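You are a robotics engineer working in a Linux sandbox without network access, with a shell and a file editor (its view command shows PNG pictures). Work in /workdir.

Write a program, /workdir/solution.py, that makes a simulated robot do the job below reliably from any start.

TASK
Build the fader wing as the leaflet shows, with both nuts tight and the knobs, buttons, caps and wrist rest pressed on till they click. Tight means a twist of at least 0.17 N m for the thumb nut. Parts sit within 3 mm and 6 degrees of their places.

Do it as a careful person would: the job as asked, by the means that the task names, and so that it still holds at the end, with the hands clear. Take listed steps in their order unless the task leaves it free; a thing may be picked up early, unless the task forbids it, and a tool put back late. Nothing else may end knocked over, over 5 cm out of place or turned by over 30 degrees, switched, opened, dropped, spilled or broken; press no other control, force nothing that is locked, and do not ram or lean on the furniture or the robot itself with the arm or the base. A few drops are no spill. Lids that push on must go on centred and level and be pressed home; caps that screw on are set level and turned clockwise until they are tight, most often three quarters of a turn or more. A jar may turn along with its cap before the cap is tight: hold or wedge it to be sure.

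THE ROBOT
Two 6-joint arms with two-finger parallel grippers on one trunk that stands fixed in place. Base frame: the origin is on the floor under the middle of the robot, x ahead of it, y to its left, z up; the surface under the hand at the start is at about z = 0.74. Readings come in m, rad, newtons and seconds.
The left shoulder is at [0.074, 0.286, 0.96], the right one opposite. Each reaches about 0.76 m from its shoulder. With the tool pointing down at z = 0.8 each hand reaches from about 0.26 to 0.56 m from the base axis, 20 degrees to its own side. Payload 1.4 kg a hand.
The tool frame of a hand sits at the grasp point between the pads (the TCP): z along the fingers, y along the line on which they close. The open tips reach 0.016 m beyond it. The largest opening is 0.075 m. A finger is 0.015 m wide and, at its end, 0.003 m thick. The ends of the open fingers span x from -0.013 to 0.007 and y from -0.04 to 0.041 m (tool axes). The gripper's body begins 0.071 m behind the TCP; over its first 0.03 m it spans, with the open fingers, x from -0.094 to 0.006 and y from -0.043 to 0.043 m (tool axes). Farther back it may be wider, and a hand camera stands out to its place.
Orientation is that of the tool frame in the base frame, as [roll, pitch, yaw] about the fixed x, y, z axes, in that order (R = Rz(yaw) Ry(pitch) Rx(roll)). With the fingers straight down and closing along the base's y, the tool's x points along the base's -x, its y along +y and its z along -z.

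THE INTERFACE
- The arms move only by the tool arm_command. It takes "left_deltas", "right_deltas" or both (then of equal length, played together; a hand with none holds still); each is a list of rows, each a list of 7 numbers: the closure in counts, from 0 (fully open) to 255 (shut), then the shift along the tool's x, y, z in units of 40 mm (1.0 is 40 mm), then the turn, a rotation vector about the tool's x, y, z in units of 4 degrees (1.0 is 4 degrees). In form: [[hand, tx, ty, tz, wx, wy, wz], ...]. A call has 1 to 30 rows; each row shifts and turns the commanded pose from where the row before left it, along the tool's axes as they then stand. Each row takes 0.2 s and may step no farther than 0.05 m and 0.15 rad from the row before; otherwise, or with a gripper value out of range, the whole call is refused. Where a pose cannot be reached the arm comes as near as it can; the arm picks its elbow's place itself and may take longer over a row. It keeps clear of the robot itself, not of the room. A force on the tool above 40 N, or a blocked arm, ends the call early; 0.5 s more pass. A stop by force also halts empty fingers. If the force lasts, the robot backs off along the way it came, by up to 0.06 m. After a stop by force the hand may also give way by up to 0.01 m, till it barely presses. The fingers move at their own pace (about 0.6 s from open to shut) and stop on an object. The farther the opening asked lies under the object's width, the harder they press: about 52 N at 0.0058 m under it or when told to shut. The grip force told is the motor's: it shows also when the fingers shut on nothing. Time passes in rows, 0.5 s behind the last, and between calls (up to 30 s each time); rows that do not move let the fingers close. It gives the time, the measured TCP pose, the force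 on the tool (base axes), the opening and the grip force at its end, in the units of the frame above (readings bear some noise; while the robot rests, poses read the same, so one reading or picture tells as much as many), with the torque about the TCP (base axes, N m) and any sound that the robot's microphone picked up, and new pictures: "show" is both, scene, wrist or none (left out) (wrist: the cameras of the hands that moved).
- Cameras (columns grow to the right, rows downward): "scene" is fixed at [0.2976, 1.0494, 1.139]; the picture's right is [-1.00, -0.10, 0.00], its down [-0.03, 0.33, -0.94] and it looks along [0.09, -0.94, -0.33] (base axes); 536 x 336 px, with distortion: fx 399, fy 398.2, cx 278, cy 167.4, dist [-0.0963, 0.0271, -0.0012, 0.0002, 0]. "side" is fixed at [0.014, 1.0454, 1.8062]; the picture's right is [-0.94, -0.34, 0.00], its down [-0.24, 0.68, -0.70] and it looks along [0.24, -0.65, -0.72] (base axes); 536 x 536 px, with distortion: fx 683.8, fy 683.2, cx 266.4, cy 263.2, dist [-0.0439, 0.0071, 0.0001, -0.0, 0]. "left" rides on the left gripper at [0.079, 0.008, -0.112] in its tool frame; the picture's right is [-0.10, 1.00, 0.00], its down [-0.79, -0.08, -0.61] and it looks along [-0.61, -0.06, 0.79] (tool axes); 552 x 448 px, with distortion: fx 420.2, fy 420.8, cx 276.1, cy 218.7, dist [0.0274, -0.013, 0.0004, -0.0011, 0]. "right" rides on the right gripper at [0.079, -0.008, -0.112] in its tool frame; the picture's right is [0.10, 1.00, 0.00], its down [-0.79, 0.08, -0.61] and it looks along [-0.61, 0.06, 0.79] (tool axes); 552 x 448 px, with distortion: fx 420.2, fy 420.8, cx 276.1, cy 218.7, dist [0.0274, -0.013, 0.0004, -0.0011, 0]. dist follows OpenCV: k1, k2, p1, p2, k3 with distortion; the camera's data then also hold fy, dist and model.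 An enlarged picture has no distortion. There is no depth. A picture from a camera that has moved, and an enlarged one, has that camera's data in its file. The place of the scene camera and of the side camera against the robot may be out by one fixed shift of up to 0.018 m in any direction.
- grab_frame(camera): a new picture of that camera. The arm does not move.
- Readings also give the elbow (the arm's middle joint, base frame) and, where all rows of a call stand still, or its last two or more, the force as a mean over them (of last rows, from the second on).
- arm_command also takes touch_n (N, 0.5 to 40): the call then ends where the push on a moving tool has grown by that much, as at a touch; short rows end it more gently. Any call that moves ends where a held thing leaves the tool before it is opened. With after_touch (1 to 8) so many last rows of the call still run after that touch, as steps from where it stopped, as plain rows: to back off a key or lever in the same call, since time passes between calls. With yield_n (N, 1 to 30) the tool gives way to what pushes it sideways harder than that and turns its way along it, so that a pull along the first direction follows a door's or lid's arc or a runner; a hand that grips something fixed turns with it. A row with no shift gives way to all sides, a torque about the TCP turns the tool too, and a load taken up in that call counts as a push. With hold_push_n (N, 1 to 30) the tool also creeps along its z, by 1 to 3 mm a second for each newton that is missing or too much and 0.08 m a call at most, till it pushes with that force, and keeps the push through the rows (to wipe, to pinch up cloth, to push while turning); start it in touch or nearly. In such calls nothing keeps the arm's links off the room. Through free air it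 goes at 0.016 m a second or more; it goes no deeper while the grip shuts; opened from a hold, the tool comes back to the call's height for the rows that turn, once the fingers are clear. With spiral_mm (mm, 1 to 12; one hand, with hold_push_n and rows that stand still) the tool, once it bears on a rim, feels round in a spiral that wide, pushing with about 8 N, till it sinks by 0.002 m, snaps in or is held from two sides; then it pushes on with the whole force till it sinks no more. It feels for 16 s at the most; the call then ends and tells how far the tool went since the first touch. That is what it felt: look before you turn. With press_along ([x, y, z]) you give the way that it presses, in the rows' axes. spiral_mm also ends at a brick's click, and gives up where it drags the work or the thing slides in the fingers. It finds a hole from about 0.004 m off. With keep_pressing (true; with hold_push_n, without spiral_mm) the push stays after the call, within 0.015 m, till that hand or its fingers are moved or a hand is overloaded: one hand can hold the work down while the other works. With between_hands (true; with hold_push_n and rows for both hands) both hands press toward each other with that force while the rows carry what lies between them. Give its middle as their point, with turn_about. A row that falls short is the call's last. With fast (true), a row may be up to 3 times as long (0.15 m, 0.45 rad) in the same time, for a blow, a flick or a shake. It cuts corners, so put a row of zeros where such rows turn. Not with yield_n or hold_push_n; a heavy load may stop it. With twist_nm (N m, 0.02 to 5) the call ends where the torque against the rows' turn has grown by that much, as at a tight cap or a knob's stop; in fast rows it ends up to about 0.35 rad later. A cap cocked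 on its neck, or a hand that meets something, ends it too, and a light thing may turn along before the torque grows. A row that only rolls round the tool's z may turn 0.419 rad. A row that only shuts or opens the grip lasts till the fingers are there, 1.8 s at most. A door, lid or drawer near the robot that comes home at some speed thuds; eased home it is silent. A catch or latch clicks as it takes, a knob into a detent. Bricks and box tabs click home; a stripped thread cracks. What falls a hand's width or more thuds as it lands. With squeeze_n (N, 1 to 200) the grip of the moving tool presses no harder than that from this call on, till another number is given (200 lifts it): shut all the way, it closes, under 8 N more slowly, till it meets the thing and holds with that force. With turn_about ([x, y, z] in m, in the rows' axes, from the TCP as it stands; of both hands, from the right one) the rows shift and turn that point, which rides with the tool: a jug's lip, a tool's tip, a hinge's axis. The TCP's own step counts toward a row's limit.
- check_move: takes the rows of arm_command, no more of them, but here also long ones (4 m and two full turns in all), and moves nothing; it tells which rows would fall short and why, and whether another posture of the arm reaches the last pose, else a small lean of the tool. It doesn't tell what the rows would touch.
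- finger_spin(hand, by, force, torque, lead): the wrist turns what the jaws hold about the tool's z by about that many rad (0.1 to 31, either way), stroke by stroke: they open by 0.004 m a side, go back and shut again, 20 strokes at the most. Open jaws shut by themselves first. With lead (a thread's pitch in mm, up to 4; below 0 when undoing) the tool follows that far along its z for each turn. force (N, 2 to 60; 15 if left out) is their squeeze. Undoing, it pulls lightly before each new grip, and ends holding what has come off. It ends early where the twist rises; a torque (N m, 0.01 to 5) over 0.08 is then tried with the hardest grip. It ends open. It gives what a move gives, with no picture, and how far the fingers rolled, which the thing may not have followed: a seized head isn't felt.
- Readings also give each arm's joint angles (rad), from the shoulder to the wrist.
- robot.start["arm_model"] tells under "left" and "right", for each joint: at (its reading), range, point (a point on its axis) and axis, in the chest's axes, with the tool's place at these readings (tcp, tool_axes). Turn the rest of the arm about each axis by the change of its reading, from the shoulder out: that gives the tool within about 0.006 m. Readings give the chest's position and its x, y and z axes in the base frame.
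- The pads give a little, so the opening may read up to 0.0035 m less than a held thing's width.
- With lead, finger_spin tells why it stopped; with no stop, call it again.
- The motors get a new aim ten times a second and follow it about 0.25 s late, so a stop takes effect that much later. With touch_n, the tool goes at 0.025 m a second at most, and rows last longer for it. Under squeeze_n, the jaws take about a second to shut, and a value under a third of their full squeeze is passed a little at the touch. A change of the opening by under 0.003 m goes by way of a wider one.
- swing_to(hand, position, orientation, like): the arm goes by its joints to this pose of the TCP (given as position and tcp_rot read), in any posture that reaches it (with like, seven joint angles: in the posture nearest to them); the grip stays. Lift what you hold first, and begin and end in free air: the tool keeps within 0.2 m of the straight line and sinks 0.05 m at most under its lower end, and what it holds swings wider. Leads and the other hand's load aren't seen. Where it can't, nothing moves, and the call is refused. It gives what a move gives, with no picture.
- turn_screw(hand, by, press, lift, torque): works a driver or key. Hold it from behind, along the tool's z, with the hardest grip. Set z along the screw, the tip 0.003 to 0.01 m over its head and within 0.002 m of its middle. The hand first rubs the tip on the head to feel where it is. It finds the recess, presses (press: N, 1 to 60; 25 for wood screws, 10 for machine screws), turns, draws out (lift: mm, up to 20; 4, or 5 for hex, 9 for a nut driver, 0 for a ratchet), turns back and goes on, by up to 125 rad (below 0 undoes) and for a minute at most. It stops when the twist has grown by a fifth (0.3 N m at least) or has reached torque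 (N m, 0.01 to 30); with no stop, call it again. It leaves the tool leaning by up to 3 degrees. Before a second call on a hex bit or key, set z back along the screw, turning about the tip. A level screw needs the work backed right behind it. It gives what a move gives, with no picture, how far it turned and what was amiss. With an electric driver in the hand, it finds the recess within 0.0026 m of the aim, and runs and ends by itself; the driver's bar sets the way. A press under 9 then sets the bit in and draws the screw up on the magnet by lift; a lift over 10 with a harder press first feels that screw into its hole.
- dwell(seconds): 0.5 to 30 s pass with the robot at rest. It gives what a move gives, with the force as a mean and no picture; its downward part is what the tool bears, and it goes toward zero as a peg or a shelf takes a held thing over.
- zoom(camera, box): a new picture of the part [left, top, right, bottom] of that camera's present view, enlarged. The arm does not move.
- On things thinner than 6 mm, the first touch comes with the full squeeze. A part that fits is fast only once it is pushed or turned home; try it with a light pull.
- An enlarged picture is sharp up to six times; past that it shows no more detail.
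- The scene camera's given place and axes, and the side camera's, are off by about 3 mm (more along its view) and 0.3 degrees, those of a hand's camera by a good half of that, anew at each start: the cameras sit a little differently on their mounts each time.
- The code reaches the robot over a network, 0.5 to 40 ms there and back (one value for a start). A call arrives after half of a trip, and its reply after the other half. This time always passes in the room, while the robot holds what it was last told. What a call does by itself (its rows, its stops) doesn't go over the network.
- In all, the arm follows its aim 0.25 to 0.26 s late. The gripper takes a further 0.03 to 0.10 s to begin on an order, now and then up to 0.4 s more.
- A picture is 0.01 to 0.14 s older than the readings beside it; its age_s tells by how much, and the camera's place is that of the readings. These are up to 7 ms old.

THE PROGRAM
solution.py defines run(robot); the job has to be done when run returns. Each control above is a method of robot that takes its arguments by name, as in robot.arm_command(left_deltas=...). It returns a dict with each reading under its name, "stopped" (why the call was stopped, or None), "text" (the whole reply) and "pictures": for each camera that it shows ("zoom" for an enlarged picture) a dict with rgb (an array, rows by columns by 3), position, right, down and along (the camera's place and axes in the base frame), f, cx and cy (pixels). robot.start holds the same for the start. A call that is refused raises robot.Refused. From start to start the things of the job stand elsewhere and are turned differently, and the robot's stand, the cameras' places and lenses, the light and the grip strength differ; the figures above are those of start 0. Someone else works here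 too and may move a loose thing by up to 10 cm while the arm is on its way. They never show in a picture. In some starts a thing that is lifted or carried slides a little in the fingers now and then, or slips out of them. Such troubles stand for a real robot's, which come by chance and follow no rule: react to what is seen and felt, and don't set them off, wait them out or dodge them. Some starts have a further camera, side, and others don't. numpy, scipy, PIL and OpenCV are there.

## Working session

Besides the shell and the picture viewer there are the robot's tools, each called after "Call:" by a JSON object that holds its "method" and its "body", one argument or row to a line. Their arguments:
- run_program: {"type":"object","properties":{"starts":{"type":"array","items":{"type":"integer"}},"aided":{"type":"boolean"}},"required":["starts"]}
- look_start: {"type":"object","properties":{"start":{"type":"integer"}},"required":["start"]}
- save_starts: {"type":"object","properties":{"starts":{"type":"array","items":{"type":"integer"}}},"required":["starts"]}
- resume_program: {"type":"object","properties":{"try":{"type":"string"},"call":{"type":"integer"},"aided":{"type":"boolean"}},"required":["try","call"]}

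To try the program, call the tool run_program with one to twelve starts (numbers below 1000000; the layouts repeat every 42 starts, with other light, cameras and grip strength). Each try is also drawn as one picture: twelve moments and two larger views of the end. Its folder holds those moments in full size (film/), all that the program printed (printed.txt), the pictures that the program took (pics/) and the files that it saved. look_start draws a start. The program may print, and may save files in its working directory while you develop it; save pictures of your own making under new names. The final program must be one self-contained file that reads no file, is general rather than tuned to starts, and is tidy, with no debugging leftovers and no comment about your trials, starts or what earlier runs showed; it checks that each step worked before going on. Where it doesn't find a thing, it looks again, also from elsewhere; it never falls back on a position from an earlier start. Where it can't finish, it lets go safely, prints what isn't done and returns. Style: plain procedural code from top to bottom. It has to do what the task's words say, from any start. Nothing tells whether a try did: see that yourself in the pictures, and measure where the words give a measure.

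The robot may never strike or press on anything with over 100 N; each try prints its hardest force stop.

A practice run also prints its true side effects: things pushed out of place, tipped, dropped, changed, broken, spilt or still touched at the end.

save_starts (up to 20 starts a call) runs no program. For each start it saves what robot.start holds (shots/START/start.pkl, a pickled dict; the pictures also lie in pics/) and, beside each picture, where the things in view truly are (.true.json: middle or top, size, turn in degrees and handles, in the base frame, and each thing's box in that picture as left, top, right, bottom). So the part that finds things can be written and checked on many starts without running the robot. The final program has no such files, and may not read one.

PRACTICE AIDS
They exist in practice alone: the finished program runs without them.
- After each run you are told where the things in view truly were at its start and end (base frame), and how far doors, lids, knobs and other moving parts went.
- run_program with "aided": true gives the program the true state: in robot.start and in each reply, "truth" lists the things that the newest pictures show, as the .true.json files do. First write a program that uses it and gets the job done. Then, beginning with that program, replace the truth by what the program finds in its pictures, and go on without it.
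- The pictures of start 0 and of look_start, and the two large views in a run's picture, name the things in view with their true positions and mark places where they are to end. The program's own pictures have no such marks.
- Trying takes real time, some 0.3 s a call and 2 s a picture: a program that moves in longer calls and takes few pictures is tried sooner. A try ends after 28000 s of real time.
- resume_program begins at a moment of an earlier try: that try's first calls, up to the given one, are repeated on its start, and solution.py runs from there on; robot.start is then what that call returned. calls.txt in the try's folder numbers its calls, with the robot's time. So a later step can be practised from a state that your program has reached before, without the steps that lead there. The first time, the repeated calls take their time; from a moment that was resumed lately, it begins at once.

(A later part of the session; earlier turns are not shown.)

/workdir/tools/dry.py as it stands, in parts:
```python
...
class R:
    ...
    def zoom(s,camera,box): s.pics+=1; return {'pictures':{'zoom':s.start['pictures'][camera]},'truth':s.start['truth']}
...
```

Call:
{"method": "run_program", "body": {
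  "starts": [30,31,32,33,34,35,36,37,38,39,40,41]
}}

```text
start 30: the program ran to its end; ended at 2744 s after 1447 calls; force stops 3, the hardest at 40 N; side effects: none; picture: runs/032_start30/film.png
truly, at the start (base frame, m): fader wing chassis middle [0.39, 0.13, 0.775], turned -90.0 degrees; face plate middle [0.424, 0.4, 0.758], turned -90.0 degrees; motor fader middle [0.475, -0.045, 0.768], turned -88.0 degrees; motor fader middle [0.475, -0.1, 0.768], turned -93.0 degrees; motor fader middle [0.475, -0.155, 0.768], turned -89.0 degrees; motor fader middle [0.42, -0.279, 0.766], turned 26.0 degrees; wrist rest middle [0.217, 0.347, 0.755], turned -88.0 degrees; fader cap middle [0.539, 0.152, 0.756], turned -90.0 degrees; mute button middle [0.217, -0.026, 0.746], turned -11.0 degrees; green knob middle [0.34, -0.359, 0.749], turned 71.0 degrees; fader cap middle [0.32, -0.317, 0.747], turned 172.0 degrees; mute button middle [0.214, 0.125, 0.746], turned 171.0 degrees; red knob middle [0.204, 0.173, 0.749], turned 155.0 degrees; fader cap middle [0.208, 0.012, 0.747], turned -83.0 degrees; mute button middle [0.496, -0.199, 0.755], turned -23.0 degrees; blue knob middle [0.2, -0.199, 0.749], turned -80.0 degrees
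truly, at the end (base frame, m): fader wing chassis middle [0.389, 0.13, 0.775], turned -90.0 degrees; face plate middle [0.404, 0.129, 0.791], turned -90.0 degrees; motor fader middle [0.359, 0.184, 0.778], turned -90.0 degrees; motor fader middle [0.359, 0.112, 0.778], turned -90.0 degrees; motor fader middle [0.36, 0.148, 0.778], turned -90.0 degrees; motor fader middle [0.36, 0.076, 0.778], turned -90.0 degrees; wrist rest middle [0.278, 0.13, 0.78], turned 90.0 degrees; fader cap middle [0.343, 0.184, 0.794], turned -90.0 degrees; mute button middle [0.452, 0.148, 0.792], turned -90.0 degrees; green knob middle [0.488, 0.112, 0.795], turned -97.0 degrees; fader cap middle [0.343, 0.112, 0.794], turned -90.0 degrees; mute button middle [0.452, 0.184, 0.792], turned 90.0 degrees; red knob middle [0.488, 0.184, 0.795], turned -99.0 degrees; fader cap middle [0.344, 0.076, 0.794], turned -90.0 degrees; mute button middle [0.452, 0.076, 0.792], turned -90.0 degrees; blue knob middle [0.488, 0.076, 0.795], turned 112.0 degrees
The fader wing is built.

start 31: the program ran to its end; ended at 2661 s after 1408 calls; force stops 0; side effects: none; picture: runs/032_start31/film.png
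truly, at the start (base frame, m): fader wing chassis middle [0.39, 0.13, 0.775], turned -90.0 degrees; face plate middle [0.425, 0.4, 0.758], turned -90.0 degrees; motor fader middle [0.475, -0.045, 0.768], turned -88.0 degrees; motor fader middle [0.475, -0.1, 0.768], turned -93.0 degrees; motor fader middle [0.349, -0.327, 0.759], turned 46.0 degrees; motor fader middle [0.576, -0.172, 0.765], turned -106.0 degrees; wrist rest middle [0.271, 0.4, 0.759], turned -90.0 degrees; fader cap middle [0.375, -0.045, 0.756], turned -95.0 degrees; mute button middle [0.2, -0.006, 0.746], turned 162.0 degrees; green knob middle [0.261, -0.291, 0.748], turned 0.0 degrees; fader cap middle [0.425, -0.277, 0.753], turned 137.0 degrees; mute button middle [0.478, -0.204, 0.755], turned -122.0 degrees; red knob middle [0.233, 0.212, 0.758], turned 92.0 degrees; fader cap middle [0.222, 0.088, 0.752], turned 105.0 degrees; mute button middle [0.248, -0.346, 0.746], turned 139.0 degrees; blue knob middle [0.209, -0.223, 0.749], turned 94.0 degrees
truly, at the end (base frame, m): fader wing chassis middle [0.39, 0.13, 0.775], turned -90.0 degrees; face plate middle [0.405, 0.13, 0.791], turned -90.0 degrees; motor fader middle [0.36, 0.184, 0.778], turned -90.0 degrees; motor fader middle [0.36, 0.148, 0.778], turned -90.0 degrees; motor fader middle [0.36, 0.112, 0.778], turned -90.0 degrees; motor fader middle [0.36, 0.076, 0.778], turned -90.0 degrees; wrist rest middle [0.279, 0.13, 0.78], turned 90.0 degrees; fader cap middle [0.344, 0.184, 0.794], turned -90.0 degrees; mute button middle [0.453, 0.184, 0.792], turned 90.0 degrees; green knob middle [0.489, 0.112, 0.795], turned -68.0 degrees; fader cap middle [0.344, 0.076, 0.794], turned 90.0 degrees; mute button middle [0.453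, 0.112, 0.792], turned 180.0 degrees; red knob middle [0.489, 0.184, 0.795], turned 167.0 degrees; fader cap middle [0.344, 0.112, 0.794], turned 90.0 degrees; mute button middle [0.453, 0.076, 0.792], turned 90.0 degrees; blue knob middle [0.489, 0.076, 0.795], turned 115.0 degrees
The fader wing is built.

start 32: the program ran to its end; ended at 2655 s after 1422 calls; force stops 1, the hardest at 40 N; side effects: none; picture: runs/032_start32/film.png
truly, at the start (base frame, m): fader wing chassis middle [0.39, 0.18, 0.775], turned -90.0 degrees; face plate middle [0.425, 0.45, 0.758], turned -90.0 degrees; motor fader middle [0.475, 0.005, 0.768], turned -88.0 degrees; motor fader middle [0.475, -0.05, 0.768], turned -93.0 degrees; motor fader middle [0.58, -0.147, 0.759], turned 0.0 degrees; motor fader middle [0.46, -0.187, 0.768], turned 39.0 degrees; wrist rest middle [0.203, 0.521, 0.75], turned -92.0 degrees; fader cap middle [0.223, 0.144, 0.753], turned -45.0 degrees; mute button middle [0.428, -0.293, 0.746], turned 20.0 degrees; green knob middle [0.218, 0.319, 0.748], turned -86.0 degrees; fader cap middle [0.341, -0.254, 0.747], turned 132.0 degrees; mute button middle [0.208, -0.052, 0.746], turned -166.0 degrees; red knob middle [0.209, -0.104, 0.749], turned 125.0 degrees; fader cap middle [0.237, -0.169, 0.756], turned -122.0 degrees; mute button middle [0.327, -0.292, 0.746], turned -10.0 degrees; blue knob middle [0.463, -0.297, 0.749], turned 174.0 degrees
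truly, at the end (base frame, m): fader wing chassis middle [0.39, 0.18, 0.775], turned -90.0 degrees; face plate middle [0.404, 0.181, 0.791], turned -90.0 degrees; motor fader middle [0.36, 0.234, 0.778], turned -90.0 degrees; motor fader middle [0.359, 0.198, 0.778], turned -90.0 degrees; motor fader middle [0.359, 0.126, 0.778], turned -90.0 degrees; motor fader middle [0.359, 0.162, 0.778], turned -90.0 degrees; wrist rest middle [0.279, 0.18, 0.78], turned 90.0 degrees; fader cap middle [0.343, 0.126, 0.794], turned -90.0 degrees; mute button middle [0.453, 0.126, 0.792], turned 90.0 degrees; green knob middle [0.489, 0.162, 0.795], turned -11.0 degrees; fader cap middle [0.343, 0.198, 0.794], turned -90.0 degrees; mute button middle [0.453, 0.234, 0.792], turned 89.0 degrees; red knob middle [0.489, 0.234, 0.795], turned 38.0 degrees; fader cap middle [0.344, 0.234, 0.794], turned -90.0 degrees; mute button middle [0.453, 0.162, 0.792], turned 0.0 degrees; blue knob middle [0.489, 0.126, 0.795], turned 162.0 degrees
The fader wing is built.

start 33: the program ran to its end; ended at 3310 s after 1759 calls; force stops 0; side effects: none; picture: runs/032_start33/film.png
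truly, at the start (base frame, m): fader wing chassis middle [0.39, 0.13, 0.775], turned -90.0 degrees; face plate middle [0.425, 0.4, 0.758], turned -90.0 degrees; motor fader middle [0.475, -0.045, 0.768], turned -88.0 degrees; motor fader middle [0.475, -0.1, 0.768], turned -93.0 degrees; motor fader middle [0.536, -0.29, 0.765], turned -149.0 degrees; motor fader middle [0.475, -0.21, 0.768], turned -92.0 degrees; wrist rest middle [0.223, 0.446, 0.758], turned -106.0 degrees; fader cap middle [0.383, -0.348, 0.747], turned 146.0 degrees; mute button middle [0.216, 0.212, 0.746], turned -56.0 degrees; green knob middle [0.338, -0.361, 0.749], turned -115.0 degrees; fader cap middle [0.216, -0.219, 0.746], turned 116.0 degrees; mute button middle [0.217, -0.089, 0.748], turned 92.0 degrees; red knob middle [0.466, -0.35, 0.749], turned -42.0 degrees; fader cap middle [0.351, -0.247, 0.756], turned 57.0 degrees; mute button middle [0.218, -0.168, 0.75], turned 72.0 degrees; blue knob middle [0.214, 0.028, 0.749], turned -18.0 degrees
truly, at the end (base frame, m): fader wing chassis middle [0.39, 0.13, 0.775], turned -90.0 degrees; face plate middle [0.405, 0.129, 0.791], turned -90.0 degrees; motor fader middle [0.36, 0.184, 0.778], turned -90.0 degrees; motor fader middle [0.36, 0.112, 0.778], turned -90.0 degrees; motor fader middle [0.36, 0.076, 0.778], turned -90.0 degrees; motor fader middle [0.36, 0.148, 0.778], turned -90.0 degrees; wrist rest middle [0.279, 0.13, 0.78], turned 90.0 degrees; fader cap middle [0.344, 0.112, 0.794], turned 90.0 degrees; mute button middle [0.453, 0.148, 0.792], turned -90.0 degrees; green knob middle [0.489, 0.112, 0.795], turned 78.0 degrees; fader cap middle [0.344, 0.076, 0.794], turned -91.0 degrees; mute button middle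 [0.453, 0.112, 0.792], turned 89.0 degrees; red knob middle [0.489, 0.184, 0.795], turned 131.0 degrees; fader cap middle [0.344, 0.148, 0.794], turned -90.0 degrees; mute button middle [0.453, 0.184, 0.792], turned 90.0 degrees; blue knob middle [0.489, 0.076, 0.795], turned -143.0 degrees
The fader wing is built.

start 34: the program ran to its end; ended at 2756 s after 1484 calls; force stops 2, the hardest at 40 N; side effects: none; picture: runs/032_start34/film.png
truly, at the start (base frame, m): fader wing chassis middle [0.44, 0.28, 0.775], turned -90.0 degrees; face plate middle [0.475, 0.55, 0.758], turned -90.0 degrees; motor fader middle [0.525, 0.105, 0.768], turned -88.0 degrees; motor fader middle [0.525, 0.05, 0.768], turned -93.0 degrees; motor fader middle [0.525, -0.005, 0.768], turned -89.0 degrees; motor fader middle [0.568, -0.085, 0.768], turned 69.0 degrees; wrist rest middle [0.293, 0.563, 0.759], turned -100.0 degrees; fader cap middle [0.481, -0.051, 0.756], turned -44.0 degrees; mute button middle [0.373, 0.105, 0.755], turned -84.0 degrees; green knob middle [0.254, 0.319, 0.749], turned 112.0 degrees; fader cap middle [0.529, -0.194, 0.747], turned 69.0 degrees; mute button middle [0.482, -0.147, 0.746], turned -123.0 degrees; red knob middle [0.262, -0.106, 0.749], turned 29.0 degrees; fader cap middle [0.423, -0.092, 0.756], turned -6.0 degrees; mute button middle [0.266, -0.039, 0.748], turned -75.0 degrees; blue knob middle [0.402, -0.15, 0.749], turned 112.0 degrees
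truly, at the end (base frame, m): fader wing chassis middle [0.44, 0.28, 0.775], turned -90.0 degrees; face plate middle [0.455, 0.28, 0.791], turned -90.0 degrees; motor fader middle [0.409, 0.334, 0.778], turned -90.0 degrees; motor fader middle [0.409, 0.298, 0.778], turned -90.0 degrees; motor fader middle [0.41, 0.262, 0.778], turned -90.0 degrees; motor fader middle [0.41, 0.226, 0.778], turned -90.0 degrees; wrist rest middle [0.329, 0.28, 0.78], turned 90.0 degrees; fader cap middle [0.393, 0.298, 0.794], turned -90.0 degrees; mute button middle [0.503, 0.334, 0.792], turned 0.0 degrees; green knob middle [0.539, 0.262, 0.795], turned -147.0 degrees; fader cap middle [0.394, 0.262, 0.794], turned -90.0 degrees; mute button middle [0.503, 0.262, 0.792], turned 179.0 degrees; red knob middle [0.539, 0.334, 0.795], turned -74.0 degrees; fader cap middle [0.393, 0.334, 0.794], turned 90.0 degrees; mute button middle [0.503, 0.226, 0.792], turned 90.0 degrees; blue knob middle [0.539, 0.226, 0.795], turned 141.0 degrees
The fader wing is built.

start 35: the program ran to its end; ended at 2638 s after 1411 calls; force stops 2, the hardest at 40 N; side effects: none; picture: runs/032_start35/film.png
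truly, at the start (base frame, m): fader wing chassis middle [0.44, 0.28, 0.775], turned -90.0 degrees; face plate middle [0.475, 0.55, 0.758], turned -90.0 degrees; motor fader middle [0.525, 0.105, 0.768], turned -88.0 degrees; motor fader middle [0.48, -0.19, 0.759], turned 165.0 degrees; motor fader middle [0.525, -0.005, 0.768], turned -89.0 degrees; motor fader middle [0.525, -0.06, 0.768], turned -92.0 degrees; wrist rest middle [0.305, 0.633, 0.759], turned 107.0 degrees; fader cap middle [0.285, -0.055, 0.756], turned -145.0 degrees; mute button middle [0.289, -0.11, 0.755], turned -120.0 degrees; green knob middle [0.281, 0.11, 0.758], turned 103.0 degrees; fader cap middle [0.326, -0.104, 0.756], turned -140.0 degrees; mute button middle [0.501, -0.095, 0.755], turned -7.0 degrees; red knob middle [0.618, 0.008, 0.748], turned -96.0 degrees; fader cap middle [0.281, 0.229, 0.756], turned 128.0 degrees; mute button middle [0.387, -0.21, 0.746], turned -103.0 degrees; blue knob middle [0.267, 0.006, 0.749], turned -91.0 degrees
truly, at the end (base frame, m): fader wing chassis middle [0.44, 0.28, 0.775], turned -90.0 degrees; face plate middle [0.454, 0.281, 0.791], turned -90.0 degrees; motor fader middle [0.409, 0.334, 0.778], turned -90.0 degrees; motor fader middle [0.41, 0.226, 0.778], turned -90.0 degrees; motor fader middle [0.409, 0.298, 0.778], turned -90.0 degrees; motor fader middle [0.409, 0.262, 0.778], turned -90.0 degrees; wrist rest middle [0.329, 0.28, 0.78], turned -90.0 degrees; fader cap middle [0.393, 0.334, 0.794], turned -90.0 degrees; mute button middle [0.503, 0.298, 0.792], turned 0.0 degrees; green knob middle [0.539, 0.262, 0.795], turned 37.0 degrees; fader cap middle [0.393, 0.298, 0.794], turned -91.0 degrees; mute button middle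 [0.503, 0.226, 0.792], turned -1.0 degrees; red knob middle [0.539, 0.334, 0.795], turned -96.0 degrees; fader cap middle [0.393, 0.262, 0.794], turned 90.0 degrees; mute button middle [0.503, 0.262, 0.792], turned -1.0 degrees; blue knob middle [0.539, 0.226, 0.795], turned 158.0 degrees
The fader wing is built.

start 36: the program ran to its end; ended at 2914 s after 1592 calls; force stops 1, the hardest at 40 N; side effects: none; picture: runs/032_start36/film.png
truly, at the start (base frame, m): fader wing chassis middle [0.44, 0.08, 0.775], turned -90.0 degrees; face plate middle [0.475, 0.35, 0.758], turned -90.0 degrees; motor fader middle [0.525, -0.095, 0.768], turned -88.0 degrees; motor fader middle [0.563, -0.385, 0.759], turned -34.0 degrees; motor fader middle [0.525, -0.205, 0.768], turned -89.0 degrees; motor fader middle [0.525, -0.26, 0.768], turned -92.0 degrees; wrist rest middle [0.321, 0.35, 0.759], turned -90.0 degrees; fader cap middle [0.425, -0.095, 0.756], turned -95.0 degrees; mute button middle [0.289, 0.062, 0.755], turned 64.0 degrees; green knob middle [0.459, -0.33, 0.749], turned -1.0 degrees; fader cap middle [0.607, -0.294, 0.753], turned -69.0 degrees; red knob middle [0.291, 0.156, 0.758], turned -17.0 degrees; fader cap middle [0.254, -0.073, 0.747], turned 103.0 degrees; mute button middle [0.448, -0.382, 0.746], turned 25.0 degrees; blue knob middle [0.246, 0.005, 0.749], turned 110.0 degrees; fader cap middle [0.415, -0.342, 0.747], turned 43.0 degrees
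truly, at the end (base frame, m): fader wing chassis middle [0.439, 0.08, 0.775], turned -90.0 degrees; face plate middle [0.454, 0.08, 0.791], turned -90.0 degrees; motor fader middle [0.41, 0.062, 0.778], turned -90.0 degrees; motor fader middle [0.41, 0.027, 0.778], turned -90.0 degrees; motor fader middle [0.41, 0.135, 0.778], turned -90.0 degrees; motor fader middle [0.409, 0.098, 0.778], turned -90.0 degrees; wrist rest middle [0.328, 0.08, 0.78], turned 90.0 degrees; fader cap middle [0.393, 0.098, 0.794], turned -90.0 degrees; mute button middle [0.502, 0.134, 0.792], turned -90.0 degrees; green knob middle [0.538, 0.062, 0.795], turned 147.0 degrees; fader cap middle [0.394, 0.027, 0.794], turned 91.0 degrees; red knob middle [0.538, 0.134, 0.795], turned 54.0 degrees; fader cap middle [0.394, 0.135, 0.794], turned 90.0 degrees; mute button middle [0.502, 0.026, 0.792], turned 89.0 degrees; blue knob middle [0.538, 0.026, 0.795], turned 152.0 degrees; fader cap middle [0.394, 0.062, 0.794], turned -90.0 degrees
The fader wing is built.

start 37: the program ran to its end; ended at 2858 s after 1526 calls; force stops 0; side effects: none; picture: runs/032_start37/film.png
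truly, at the start (base frame, m): fader wing chassis middle [0.44, 0.13, 0.775], turned -90.0 degrees; face plate middle [0.475, 0.4, 0.758], turned -90.0 degrees; motor fader middle [0.525, -0.045, 0.768], turned -88.0 degrees; motor fader middle [0.525, -0.1, 0.768], turned -93.0 degrees; motor fader middle [0.535, -0.294, 0.765], turned -44.0 degrees; motor fader middle [0.525, -0.21, 0.768], turned -92.0 degrees; wrist rest middle [0.321, 0.4, 0.759], turned -90.0 degrees; fader cap middle [0.265, 0.178, 0.751], turned -67.0 degrees; mute button middle [0.386, -0.205, 0.755], turned -18.0 degrees; green knob middle [0.248, -0.073, 0.749], turned 38.0 degrees; fader cap middle [0.588, -0.144, 0.756], turned 149.0 degrees; mute button middle [0.309, -0.347, 0.746], turned -134.0 degrees; red knob middle [0.341, -0.244, 0.758], turned -9.0 degrees; fader cap middle [0.326, -0.197, 0.756], turned -3.0 degrees; mute button middle [0.248, -0.188, 0.746], turned 134.0 degrees; blue knob middle [0.44, -0.339, 0.749], turned 31.0 degrees
truly, at the end (base frame, m): fader wing chassis middle [0.44, 0.13, 0.775], turned -90.0 degrees; face plate middle [0.454, 0.13, 0.791], turned -90.0 degrees; motor fader middle [0.41, 0.076, 0.778], turned -90.0 degrees; motor fader middle [0.41, 0.112, 0.778], turned -90.0 degrees; motor fader middle [0.41, 0.148, 0.778], turned -90.0 degrees; motor fader middle [0.409, 0.184, 0.778], turned -90.0 degrees; wrist rest middle [0.329, 0.13, 0.78], turned 90.0 degrees; fader cap middle [0.394, 0.112, 0.794], turned -90.0 degrees; mute button middle [0.503, 0.112, 0.792], turned 90.0 degrees; green knob middle [0.539, 0.112, 0.795], turned 100.0 degrees; fader cap middle [0.394, 0.076, 0.794], turned -90.0 degrees; mute button middle [0.503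, 0.076, 0.792], turned 0.0 degrees; red knob middle [0.539, 0.184, 0.795], turned 54.0 degrees; fader cap middle [0.393, 0.184, 0.794], turned 90.0 degrees; mute button middle [0.503, 0.184, 0.792], turned 180.0 degrees; blue knob middle [0.539, 0.076, 0.795], turned 99.0 degrees
The fader wing is built.

start 38: the program ran to its end; ended at 2844 s after 1514 calls; force stops 3, the hardest at 40 N; side effects: none; picture: runs/032_start38/film.png
truly, at the start (base frame, m): fader wing chassis middle [0.44, 0.18, 0.775], turned -90.0 degrees; face plate middle [0.474, 0.45, 0.758], turned -90.0 degrees; motor fader middle [0.525, 0.005, 0.768], turned -88.0 degrees; motor fader middle [0.525, -0.05, 0.768], turned -93.0 degrees; motor fader middle [0.525, -0.105, 0.768], turned -89.0 degrees; motor fader middle [0.525, -0.16, 0.768], turned -92.0 degrees; wrist rest middle [0.267, 0.34, 0.756], turned 85.0 degrees; fader cap middle [0.618, -0.162, 0.747], turned -44.0 degrees; mute button middle [0.247, 0.191, 0.746], turned 98.0 degrees; green knob middle [0.281, -0.181, 0.758], turned -46.0 degrees; fader cap middle [0.442, -0.294, 0.747], turned 70.0 degrees; mute button middle [0.271, 0.123, 0.751], turned -132.0 degrees; red knob middle [0.26, 0.065, 0.748], turned -96.0 degrees; fader cap middle [0.271, -0.014, 0.752], turned -134.0 degrees; mute button middle [0.414, -0.159, 0.755], turned -3.0 degrees; blue knob middle [0.353, -0.237, 0.749], turned -135.0 degrees
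truly, at the end (base frame, m): fader wing chassis middle [0.439, 0.18, 0.775], turned -90.0 degrees; face plate middle [0.453, 0.18, 0.791], turned -90.0 degrees; motor fader middle [0.409, 0.234, 0.778], turned -90.0 degrees; motor fader middle [0.409, 0.126, 0.778], turned -90.0 degrees; motor fader middle [0.409, 0.162, 0.778], turned -90.0 degrees; motor fader middle [0.409, 0.198, 0.778], turned -90.0 degrees; wrist rest middle [0.328, 0.18, 0.78], turned 90.0 degrees; fader cap middle [0.393, 0.162, 0.794], turned 90.0 degrees; mute button middle [0.502, 0.234, 0.792], turned 90.0 degrees; fader cap middle [0.393, 0.234, 0.794], turned 90.0 degrees; mute button middle [0.502, 0.126, 0.792], turned 0.0 degrees; red knob middle [0.538, 0.234, 0.795], turned 57.0 degrees; fader cap middle [0.393, 0.198, 0.794], turned -91.0 degrees; mute button middle [0.502, 0.162, 0.792], turned 180.0 degrees; blue knob middle [0.538, 0.126, 0.795], turned -157.0 degrees; fader cap middle [0.393, 0.126, 0.794], turned -90.0 degrees
The fader wing is built.

start 39: the program ran to its end; ended at 2813 s after 1475 calls; force stops 2, the hardest at 40 N; side effects: none; picture: runs/032_start39/film.png
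truly, at the start (base frame, m): fader wing chassis middle [0.44, 0.18, 0.775], turned -90.0 degrees; face plate middle [0.475, 0.45, 0.758], turned -90.0 degrees; motor fader middle [0.525, 0.005, 0.768], turned -88.0 degrees; motor fader middle [0.525, -0.05, 0.768], turned -93.0 degrees; motor fader middle [0.525, -0.105, 0.768], turned -89.0 degrees; motor fader middle [0.577, -0.21, 0.768], turned -30.0 degrees; wrist rest middle [0.308, 0.424, 0.759], turned -87.0 degrees; fader cap middle [0.425, 0.005, 0.756], turned -95.0 degrees; mute button middle [0.262, 0.119, 0.746], turned 101.0 degrees; green knob middle [0.439, -0.252, 0.749], turned 135.0 degrees; fader cap middle [0.27, -0.003, 0.752], turned 91.0 degrees; mute button middle [0.372, -0.271, 0.746], turned 96.0 degrees; red knob middle [0.514, -0.15, 0.758], turned 79.0 degrees; fader cap middle [0.257, -0.167, 0.747], turned 89.0 degrees; mute button middle [0.493, -0.271, 0.746], turned -109.0 degrees; blue knob middle [0.35, -0.209, 0.758], turned -17.0 degrees
truly, at the end (base frame, m): fader wing chassis middle [0.44, 0.18, 0.775], turned -90.0 degrees; face plate middle [0.455, 0.18, 0.791], turned -90.0 degrees; motor fader middle [0.409, 0.234, 0.778], turned -90.0 degrees; motor fader middle [0.409, 0.198, 0.778], turned -90.0 degrees; motor fader middle [0.409, 0.162, 0.778], turned -90.0 degrees; motor fader middle [0.409, 0.126, 0.778], turned -90.0 degrees; wrist rest middle [0.329, 0.18, 0.78], turned 90.0 degrees; fader cap middle [0.393, 0.234, 0.794], turned -91.0 degrees; mute button middle [0.503, 0.234, 0.792], turned 0.0 degrees; green knob middle [0.539, 0.162, 0.795], turned -52.0 degrees; fader cap middle [0.393, 0.126, 0.794], turned 89.0 degrees; mute button middle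 [0.503, 0.198, 0.792], turned 89.0 degrees; red knob middle [0.539, 0.234, 0.795], turned -71.0 degrees; fader cap middle [0.393, 0.162, 0.794], turned 90.0 degrees; mute button middle [0.503, 0.162, 0.792], turned -90.0 degrees; blue knob middle [0.539, 0.126, 0.795], turned 30.0 degrees
The fader wing is built.

start 40: the program ran to its end; ended at 2776 s after 1477 calls; force stops 3, the hardest at 40 N; side effects: none; picture: runs/032_start40/film.png
truly, at the start (base frame, m): fader wing chassis middle [0.44, 0.18, 0.775], turned -90.0 degrees; face plate middle [0.475, 0.45, 0.758], turned -90.0 degrees; motor fader middle [0.525, 0.005, 0.768], turned -88.0 degrees; motor fader middle [0.525, -0.05, 0.768], turned -93.0 degrees; motor fader middle [0.505, -0.3, 0.759], turned 72.0 degrees; motor fader middle [0.525, -0.16, 0.768], turned -92.0 degrees; wrist rest middle [0.321, 0.45, 0.759], turned -90.0 degrees; fader cap middle [0.421, -0.288, 0.747], turned 119.0 degrees; mute button middle [0.257, 0.301, 0.746], turned -154.0 degrees; green knob middle [0.264, 0.239, 0.748], turned 102.0 degrees; fader cap middle [0.619, -0.103, 0.746], turned 159.0 degrees; mute button middle [0.26, 0.096, 0.746], turned -76.0 degrees; red knob middle [0.25, 0.166, 0.749], turned -89.0 degrees; fader cap middle [0.637, -0.168, 0.747], turned -106.0 degrees; mute button middle [0.25, 0.038, 0.746], turned 134.0 degrees; blue knob middle [0.262, 0.199, 0.748], turned 97.0 degrees
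truly, at the end (base frame, m): fader wing chassis middle [0.44, 0.18, 0.775], turned -90.0 degrees; face plate middle [0.454, 0.18, 0.791], turned -90.0 degrees; motor fader middle [0.41, 0.234, 0.778], turned -90.0 degrees; motor fader middle [0.409, 0.198, 0.778], turned -90.0 degrees; motor fader middle [0.41, 0.126, 0.778], turned -90.0 degrees; motor fader middle [0.409, 0.162, 0.778], turned -90.0 degrees; wrist rest middle [0.329, 0.18, 0.78], turned 90.0 degrees; fader cap middle [0.393, 0.198, 0.794], turned -90.0 degrees; mute button middle [0.503, 0.162, 0.792], turned -90.0 degrees; green knob middle [0.539, 0.162, 0.795], turned -46.0 degrees; fader cap middle [0.394, 0.126, 0.794], turned 90.0 degrees; mute button middle [0.503, 0.198, 0.792], turned 0.0 degrees; red knob middle [0.539, 0.234, 0.795], turned -154.0 degrees; fader cap middle [0.393, 0.162, 0.794], turned 89.0 degrees; mute button middle [0.503, 0.234, 0.792], turned 90.0 degrees; blue knob middle [0.539, 0.126, 0.795], turned -91.0 degrees
The fader wing is built.

start 41: the program ran to its end; ended at 2776 s after 1484 calls; force stops 0; side effects: none; picture: runs/032_start41/film.png
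truly, at the start (base frame, m): fader wing chassis middle [0.44, 0.18, 0.775], turned -90.0 degrees; face plate middle [0.475, 0.45, 0.758], turned -90.0 degrees; motor fader middle [0.525, 0.005, 0.768], turned -88.0 degrees; motor fader middle [0.456, -0.288, 0.759], turned 44.0 degrees; motor fader middle [0.525, -0.105, 0.768], turned -89.0 degrees; motor fader middle [0.59, -0.229, 0.766], turned -53.0 degrees; wrist rest middle [0.258, 0.503, 0.755], turned -97.0 degrees; fader cap middle [0.298, -0.216, 0.756], turned 108.0 degrees; mute button middle [0.253, 0.097, 0.746], turned 22.0 degrees; green knob middle [0.498, -0.195, 0.758], turned 34.0 degrees; fader cap middle [0.261, 0.032, 0.747], turned -162.0 degrees; mute button middle [0.357, -0.208, 0.755], turned 1.0 degrees; red knob middle [0.381, -0.161, 0.758], turned 156.0 degrees; fader cap middle [0.258, 0.196, 0.746], turned 88.0 degrees; mute button middle [0.263, -0.137, 0.746], turned -96.0 degrees; blue knob middle [0.259, -0.035, 0.749], turned 116.0 degrees
truly, at the end (base frame, m): fader wing chassis middle [0.44, 0.18, 0.775], turned -90.0 degrees; face plate middle [0.454, 0.18, 0.791], turned -90.0 degrees; motor fader middle [0.41, 0.234, 0.778], turned -90.0 degrees; motor fader middle [0.41, 0.162, 0.778], turned -90.0 degrees; motor fader middle [0.41, 0.198, 0.778], turned -90.0 degrees; motor fader middle [0.41, 0.126, 0.778], turned -90.0 degrees; wrist rest middle [0.329, 0.18, 0.78], turned 90.0 degrees; fader cap middle [0.394, 0.198, 0.794], turned 90.0 degrees; mute button middle [0.503, 0.234, 0.792], turned -180.0 degrees; green knob middle [0.539, 0.162, 0.795], turned 99.0 degrees; fader cap middle [0.394, 0.234, 0.794], turned -90.0 degrees; mute button middle [0.503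, 0.162, 0.792], turned -180.0 degrees; red knob middle [0.539, 0.234, 0.795], turned -156.0 degrees; fader cap middle [0.394, 0.126, 0.794], turned -90.0 degrees; mute button middle [0.503, 0.198, 0.792], turned 0.0 degrees; blue knob middle [0.539, 0.126, 0.795], turned -153.0 degrees
The fader wing is built.
```

```bash
cd /workdir; ls runs/032_start30 runs/032_start30/film; sed -n '1,3p;700,703p' runs/032_start30/calls.txt | cut -c1-400; grep -n -i "stop" runs/032_start30/calls.txt | cut -c1-260 | head
```

```text
runs/032_start30:
calls.txt
film
film.png
pics
printed.txt
solution.py

runs/032_start30/film:
00_0s.png
01_54s.png
02_132s.png
03_222s.png
04_436s.png
05_673s.png
06_925s.png
07_1153s.png
08_1584s.png
09_1959s.png
10_2546s.png
11_2744s.png
1 4.2 s arm_command
2 4.9 s swing_to
3 9.5 s arm_command
700 1357.2 s arm_command
701 1357.9 s swing_to
702 1358.0 s zoom
703 1358.1 s zoom
```

View /workdir/runs/032_start30/film.png

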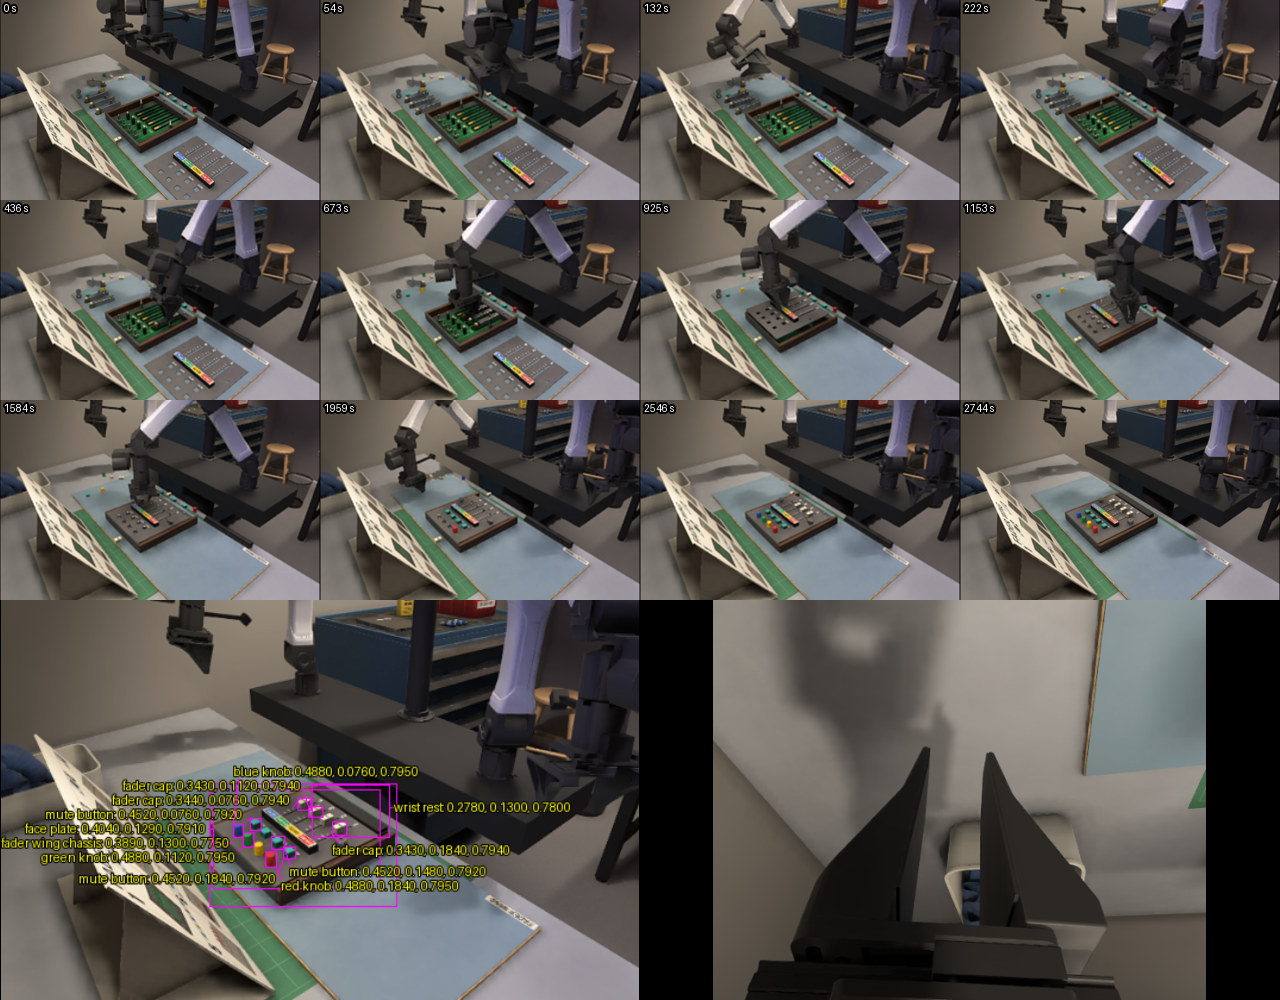

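```bash
cd /workdir && python3 - <<'E'
import cv2,glob,os,numpy as np
A=[];B=[]
for s in range(30,42):
    d=f'runs/032_start{s}'
    im=cv2.imread(sorted(glob.glob(d+'/film/*.png'))[-1])
    hsv=cv2.cvtColor(im,cv2.COLOR_BGR2HSV)
    c=cv2.resize(im[125:305,110:370],None,fx=1.5,fy=1.5,interpolation=cv2.INTER_CUBIC); c=(255*(c/255.)**.7).astype(np.uint8)
    cv2.putText(c,str(s),(4,18),0,.6,(0,255,255),2); A.append(c)
    F=sorted(glob.glob(d+'/pics/*zoom.png'),key=lambda f:int(os.path.basename(f).split('_')[0]))
    c=cv2.resize(cv2.imread(F[-1]),(390,316),interpolation=cv2.INTER_AREA); c=(255*(c/255.)**.7).astype(np.uint8)
    cv2.putText(c,str(s),(4,18),0,.6,(0,255,255),2); B.append(c)
for n,L in (('a',A),('b',B)): cv2.imwrite(f'view/{n}.png',np.vstack([np.hstack(L[k:k+4]) for k in (0,4,8)]))
E
for s in $(seq 30 41); do awk '{$1=$2=$3=""; print}' runs/032_start$s/calls.txt | sort | uniq -c | tr '\n' ';' | sed -E 's/ +/ /g'; echo; done | head -4; python3 tools/nuts.py 029 | cut -c1-200 | head -14; cat tools/nuts.py | head -20
```

```text
 999 arm_command; 188 swing_to; 260 zoom;
 1007 arm_command; 166 swing_to; 235 zoom;
 988 arm_command; 180 swing_to; 254 zoom;
 1276 arm_command; 204 swing_to; 279 zoom;
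029_start20 
    st0.69 D(-0.,1.1,7.) w2.5 w0.1 S(0.6,0.3,-0.4) n11 i0.87
    st0.76 D(0.4,1.1,6.8) w2.9 w-2. S(0.1,0.4,-0.1) n13 i0.85
029_start29 
    st0.61 D(-1.7,-0.1,6.9) w7. w7. w7. st0.64 D(-0.2,1.1,6.1) w2.4 w-0.9 S(1.3,1.4,-2.) n11 i0.84
    st0.61 D(-2.1,1.3,7.6) w7.6 w7.6 w7.5 st0.53 D(0.,1.2,6.1) w2.9 w-2.1 S(0.6,0.5,-0.2) n11 i0.88
029_start62 
    st0.57 D(-0.2,-0.4,7.1) w3.9 w-2. S(0.3,-0.4,0.3) n11 i0.74
    st0.62 D(-0.3,0.4,7.) w2.1 w-2.7 S(1.9,1.1,-1.6) n11 i0.89
029_start63 
    st0.60 D(-0.8,0.5,6.5) w3.1 w-2.1 S(-0.1,0.3,0.) n11 i0.85
    st0.71 D(-0.7,0.5,6.2) w2.3 w0.1 S(-1.4,-1.,1.7) n12 i0.87
029_start64 
    st0.60 D(-1.1,-0.5,6.2) w3.6 w-2.4 S(-0.1,-0.2,0.3) n12 i0.82
import sys,glob,re
for f in sorted(sum((glob.glob('runs/%s*/log.txt'%a) for a in sys.argv[1:]),[])):
    out='';on=False;first=True
    for l in open(f):
        if l.startswith('    ..'): continue
        if '==== SEAT' in l:
            on=' nut ' in l
            if on: out+='\n   '; 
            continue
        if not on: continue
        v=re.findall(r'-?\d+\.?\d*',l.split(']',1)[1]) if ']' in l else []
        if ' dipped' in l: out+=' D(%s,%s,%s)'%tuple(v[1:4]); first=True; n=0
        elif 'wiggled' in l: out+=' w%s'%v[2]
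        elif 'stem' in l: out+=' st%s'%v[0][:4]
        elif 'stroke' in l:
            n+=1
            if first: out+=' S(%s,%s,%s)'%tuple(v[:3]); first=False
        elif 'inspect' in l: out+=' n%d i%s'%(n,v[0][:4])
    print(f.split('/')[1],out)
```

View /workdir/view/a.png

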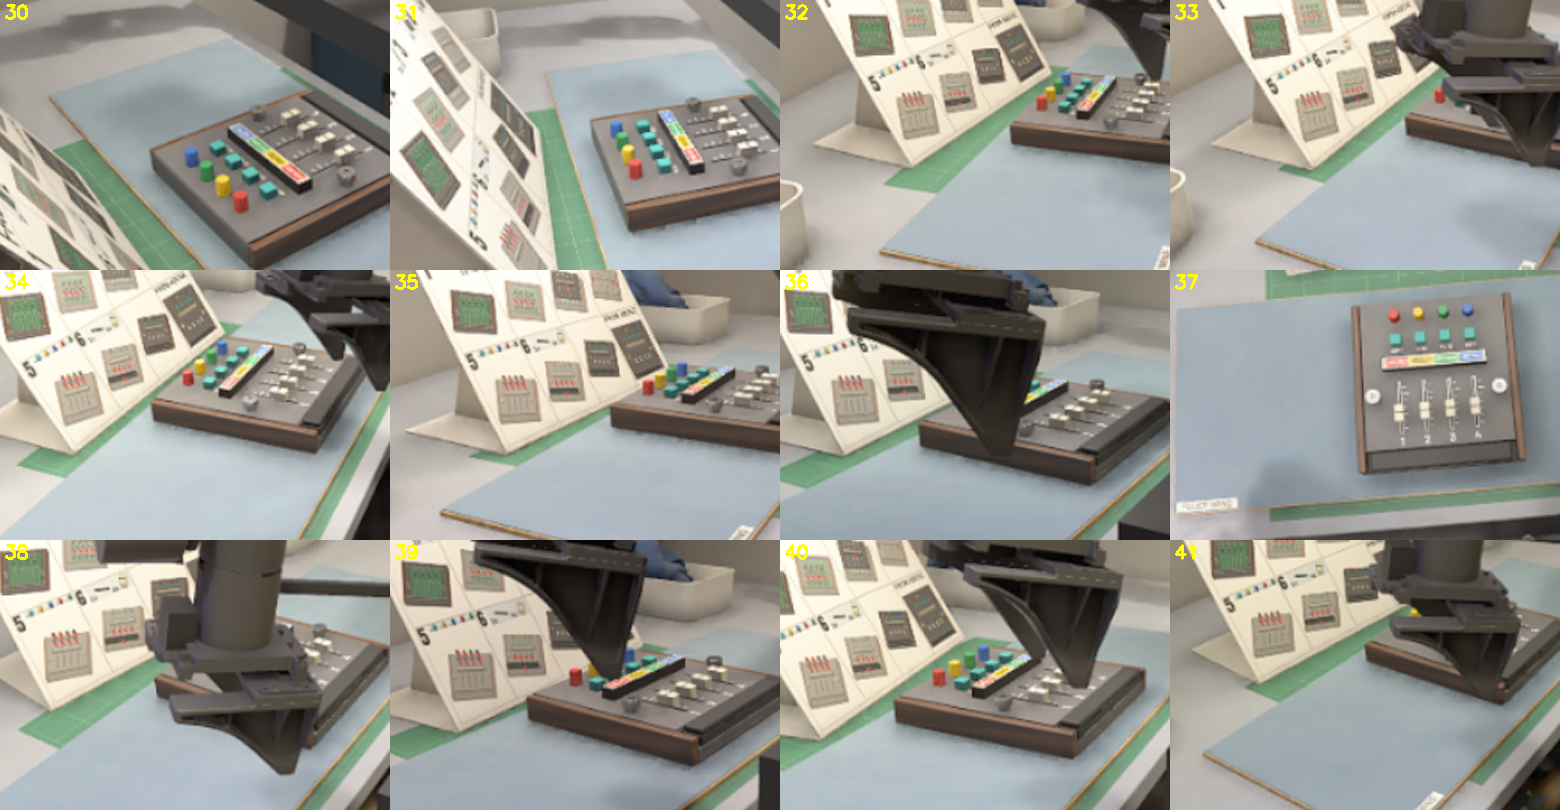

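View /workdir/view/b.png

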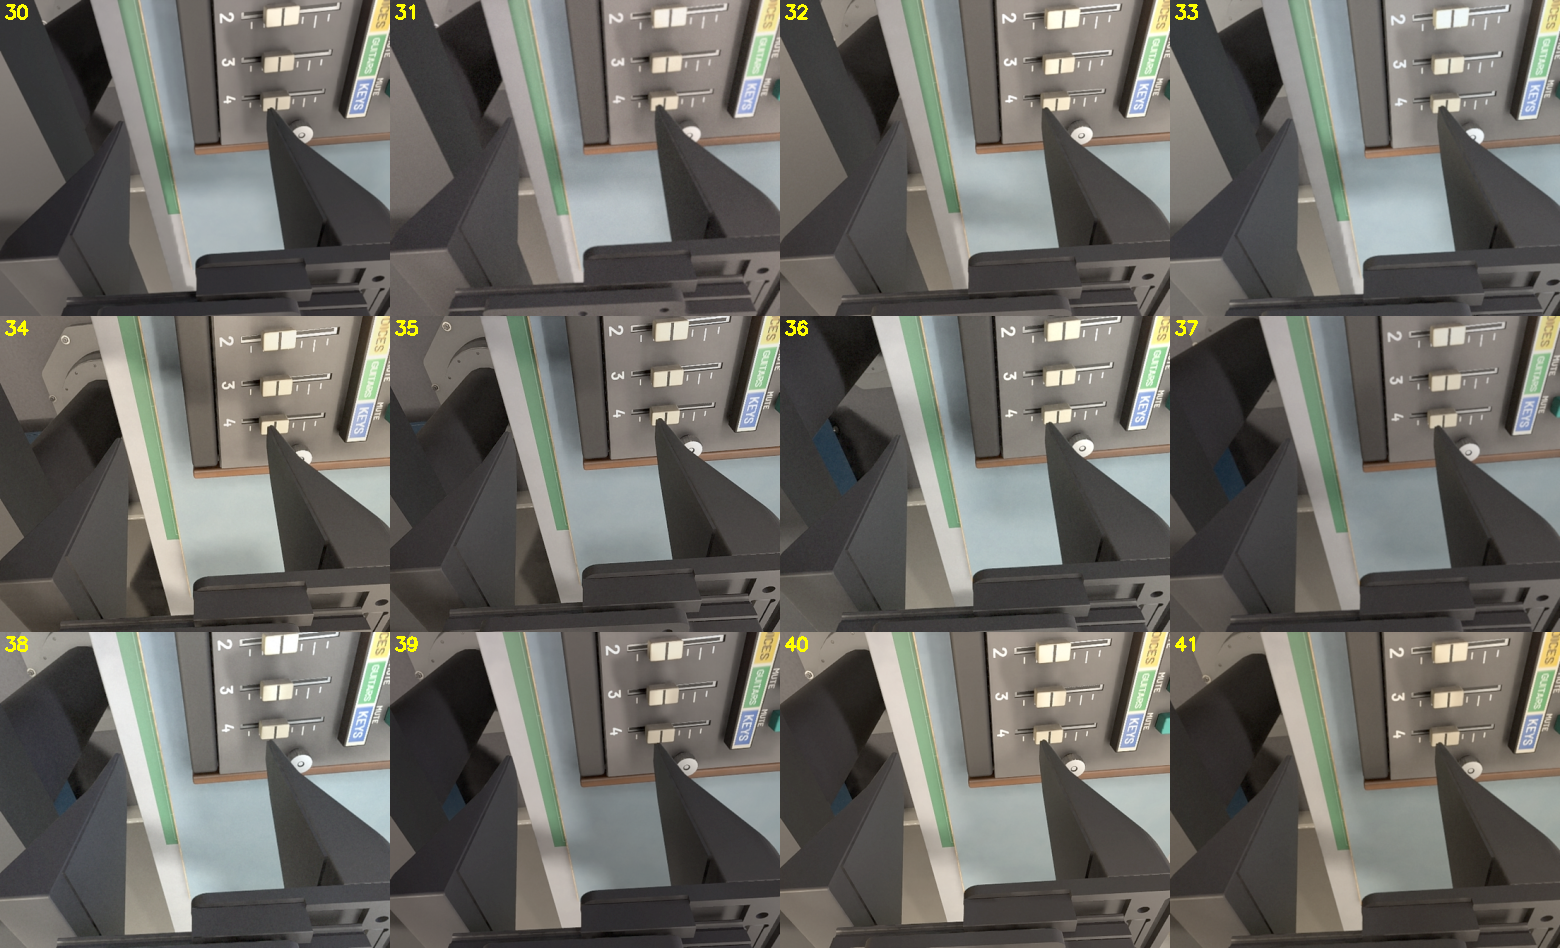

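```bash
cd /workdir; md5sum solution.py /tmp/final_032.py; wc -l solution.py; for s in 33 36 38 39 41; do d=$(ls -d runs/032_start*$s 2>/dev/null | head -1); echo "== $d"; ls $d | head -20; ls $d/pics | grep -c png; ls $d/pics | grep png | tail -14 | tr '\n' ' '; echo; ls $d/film | tr '\n' ' '; echo; done
```

```text
661f73a74d06f589a4095758b3e0c59a  solution.py
661f73a74d06f589a4095758b3e0c59a  /tmp/final_032.py
1979 solution.py
== runs/032_start33
calls.txt
film
film.png
pics
printed.txt
solution.py
283
906_zoom.png 916_zoom.png 917_zoom.png 925_zoom.png 936_zoom.png 939_zoom.png 949_zoom.png 953_zoom.png 961_zoom.png 970_zoom.png 971_zoom.png 976_zoom.png 992_zoom.png 998_zoom.png 
00_0s.png 01_76s.png 02_162s.png 03_310s.png 04_604s.png 05_826s.png 06_1134s.png 07_1557s.png 08_2130s.png 09_2487s.png 10_2905s.png 11_3310s.png 
== runs/032_start36
calls.txt
film
film.png
pics
printed.txt
solution.py
260
750_zoom.png 753_zoom.png 763_zoom.png 772_zoom.png 773_zoom.png 775_zoom.png 877_zoom.png 883_zoom.png 892_zoom.png 895_zoom.png 904_zoom.png 916_zoom.png 917_zoom.png 920_zoom.png 
00_0s.png 01_65s.png 02_171s.png 03_276s.png 04_427s.png 05_665s.png 06_1017s.png 07_1255s.png 08_1545s.png 09_1909s.png 10_2602s.png 11_2914s.png 
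== runs/032_start38
calls.txt
film
film.png
pics
printed.txt
solution.py
245
887_zoom.png 891_zoom.png 911_zoom.png 916_zoom.png 926_zoom.png 929_zoom.png 939_zoom.png 950_zoom.png 951_zoom.png 954_zoom.png 973_zoom.png 976_zoom.png 983_zoom.png 987_zoom.png 
00_0s.png 01_56s.png 02_155s.png 03_249s.png 04_385s.png 05_739s.png 06_914s.png 07_1261s.png 08_1555s.png 09_1914s.png 10_2630s.png 11_2844s.png 
== runs/032_start39
calls.txt
film
film.png
pics
printed.txt
solution.py
246
908_zoom.png 917_zoom.png 918_zoom.png 922_zoom.png 941_zoom.png 947_zoom.png 955_zoom.png 958_zoom.png 969_zoom.png 978_zoom.png 979_zoom.png 982_zoom.png 993_zoom.png 999_zoom.png 
00_0s.png 01_56s.png 02_155s.png 03_251s.png 04_410s.png 05_630s.png 06_969s.png 07_1201s.png 08_1475s.png 09_1818s.png 10_2491s.png 11_2813s.png 
== runs/032_start41
calls.txt
film
film.png
pics
printed.txt
solution.py
265
901_zoom.png 905_zoom.png 915_zoom.png 916_zoom.png 919_zoom.png 937_zoom.png 940_zoom.png 953_zoom.png 954_zoom.png 958_zoom.png 977_zoom.png 983_zoom.png 990_zoom.png 993_zoom.png 
00_0s.png 01_54s.png 02_155s.png 03_247s.png 04_391s.png 05_606s.png 06_927s.png 07_1142s.png 08_1421s.png 09_1747s.png 10_2385s.png 11_2776s.png 
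```

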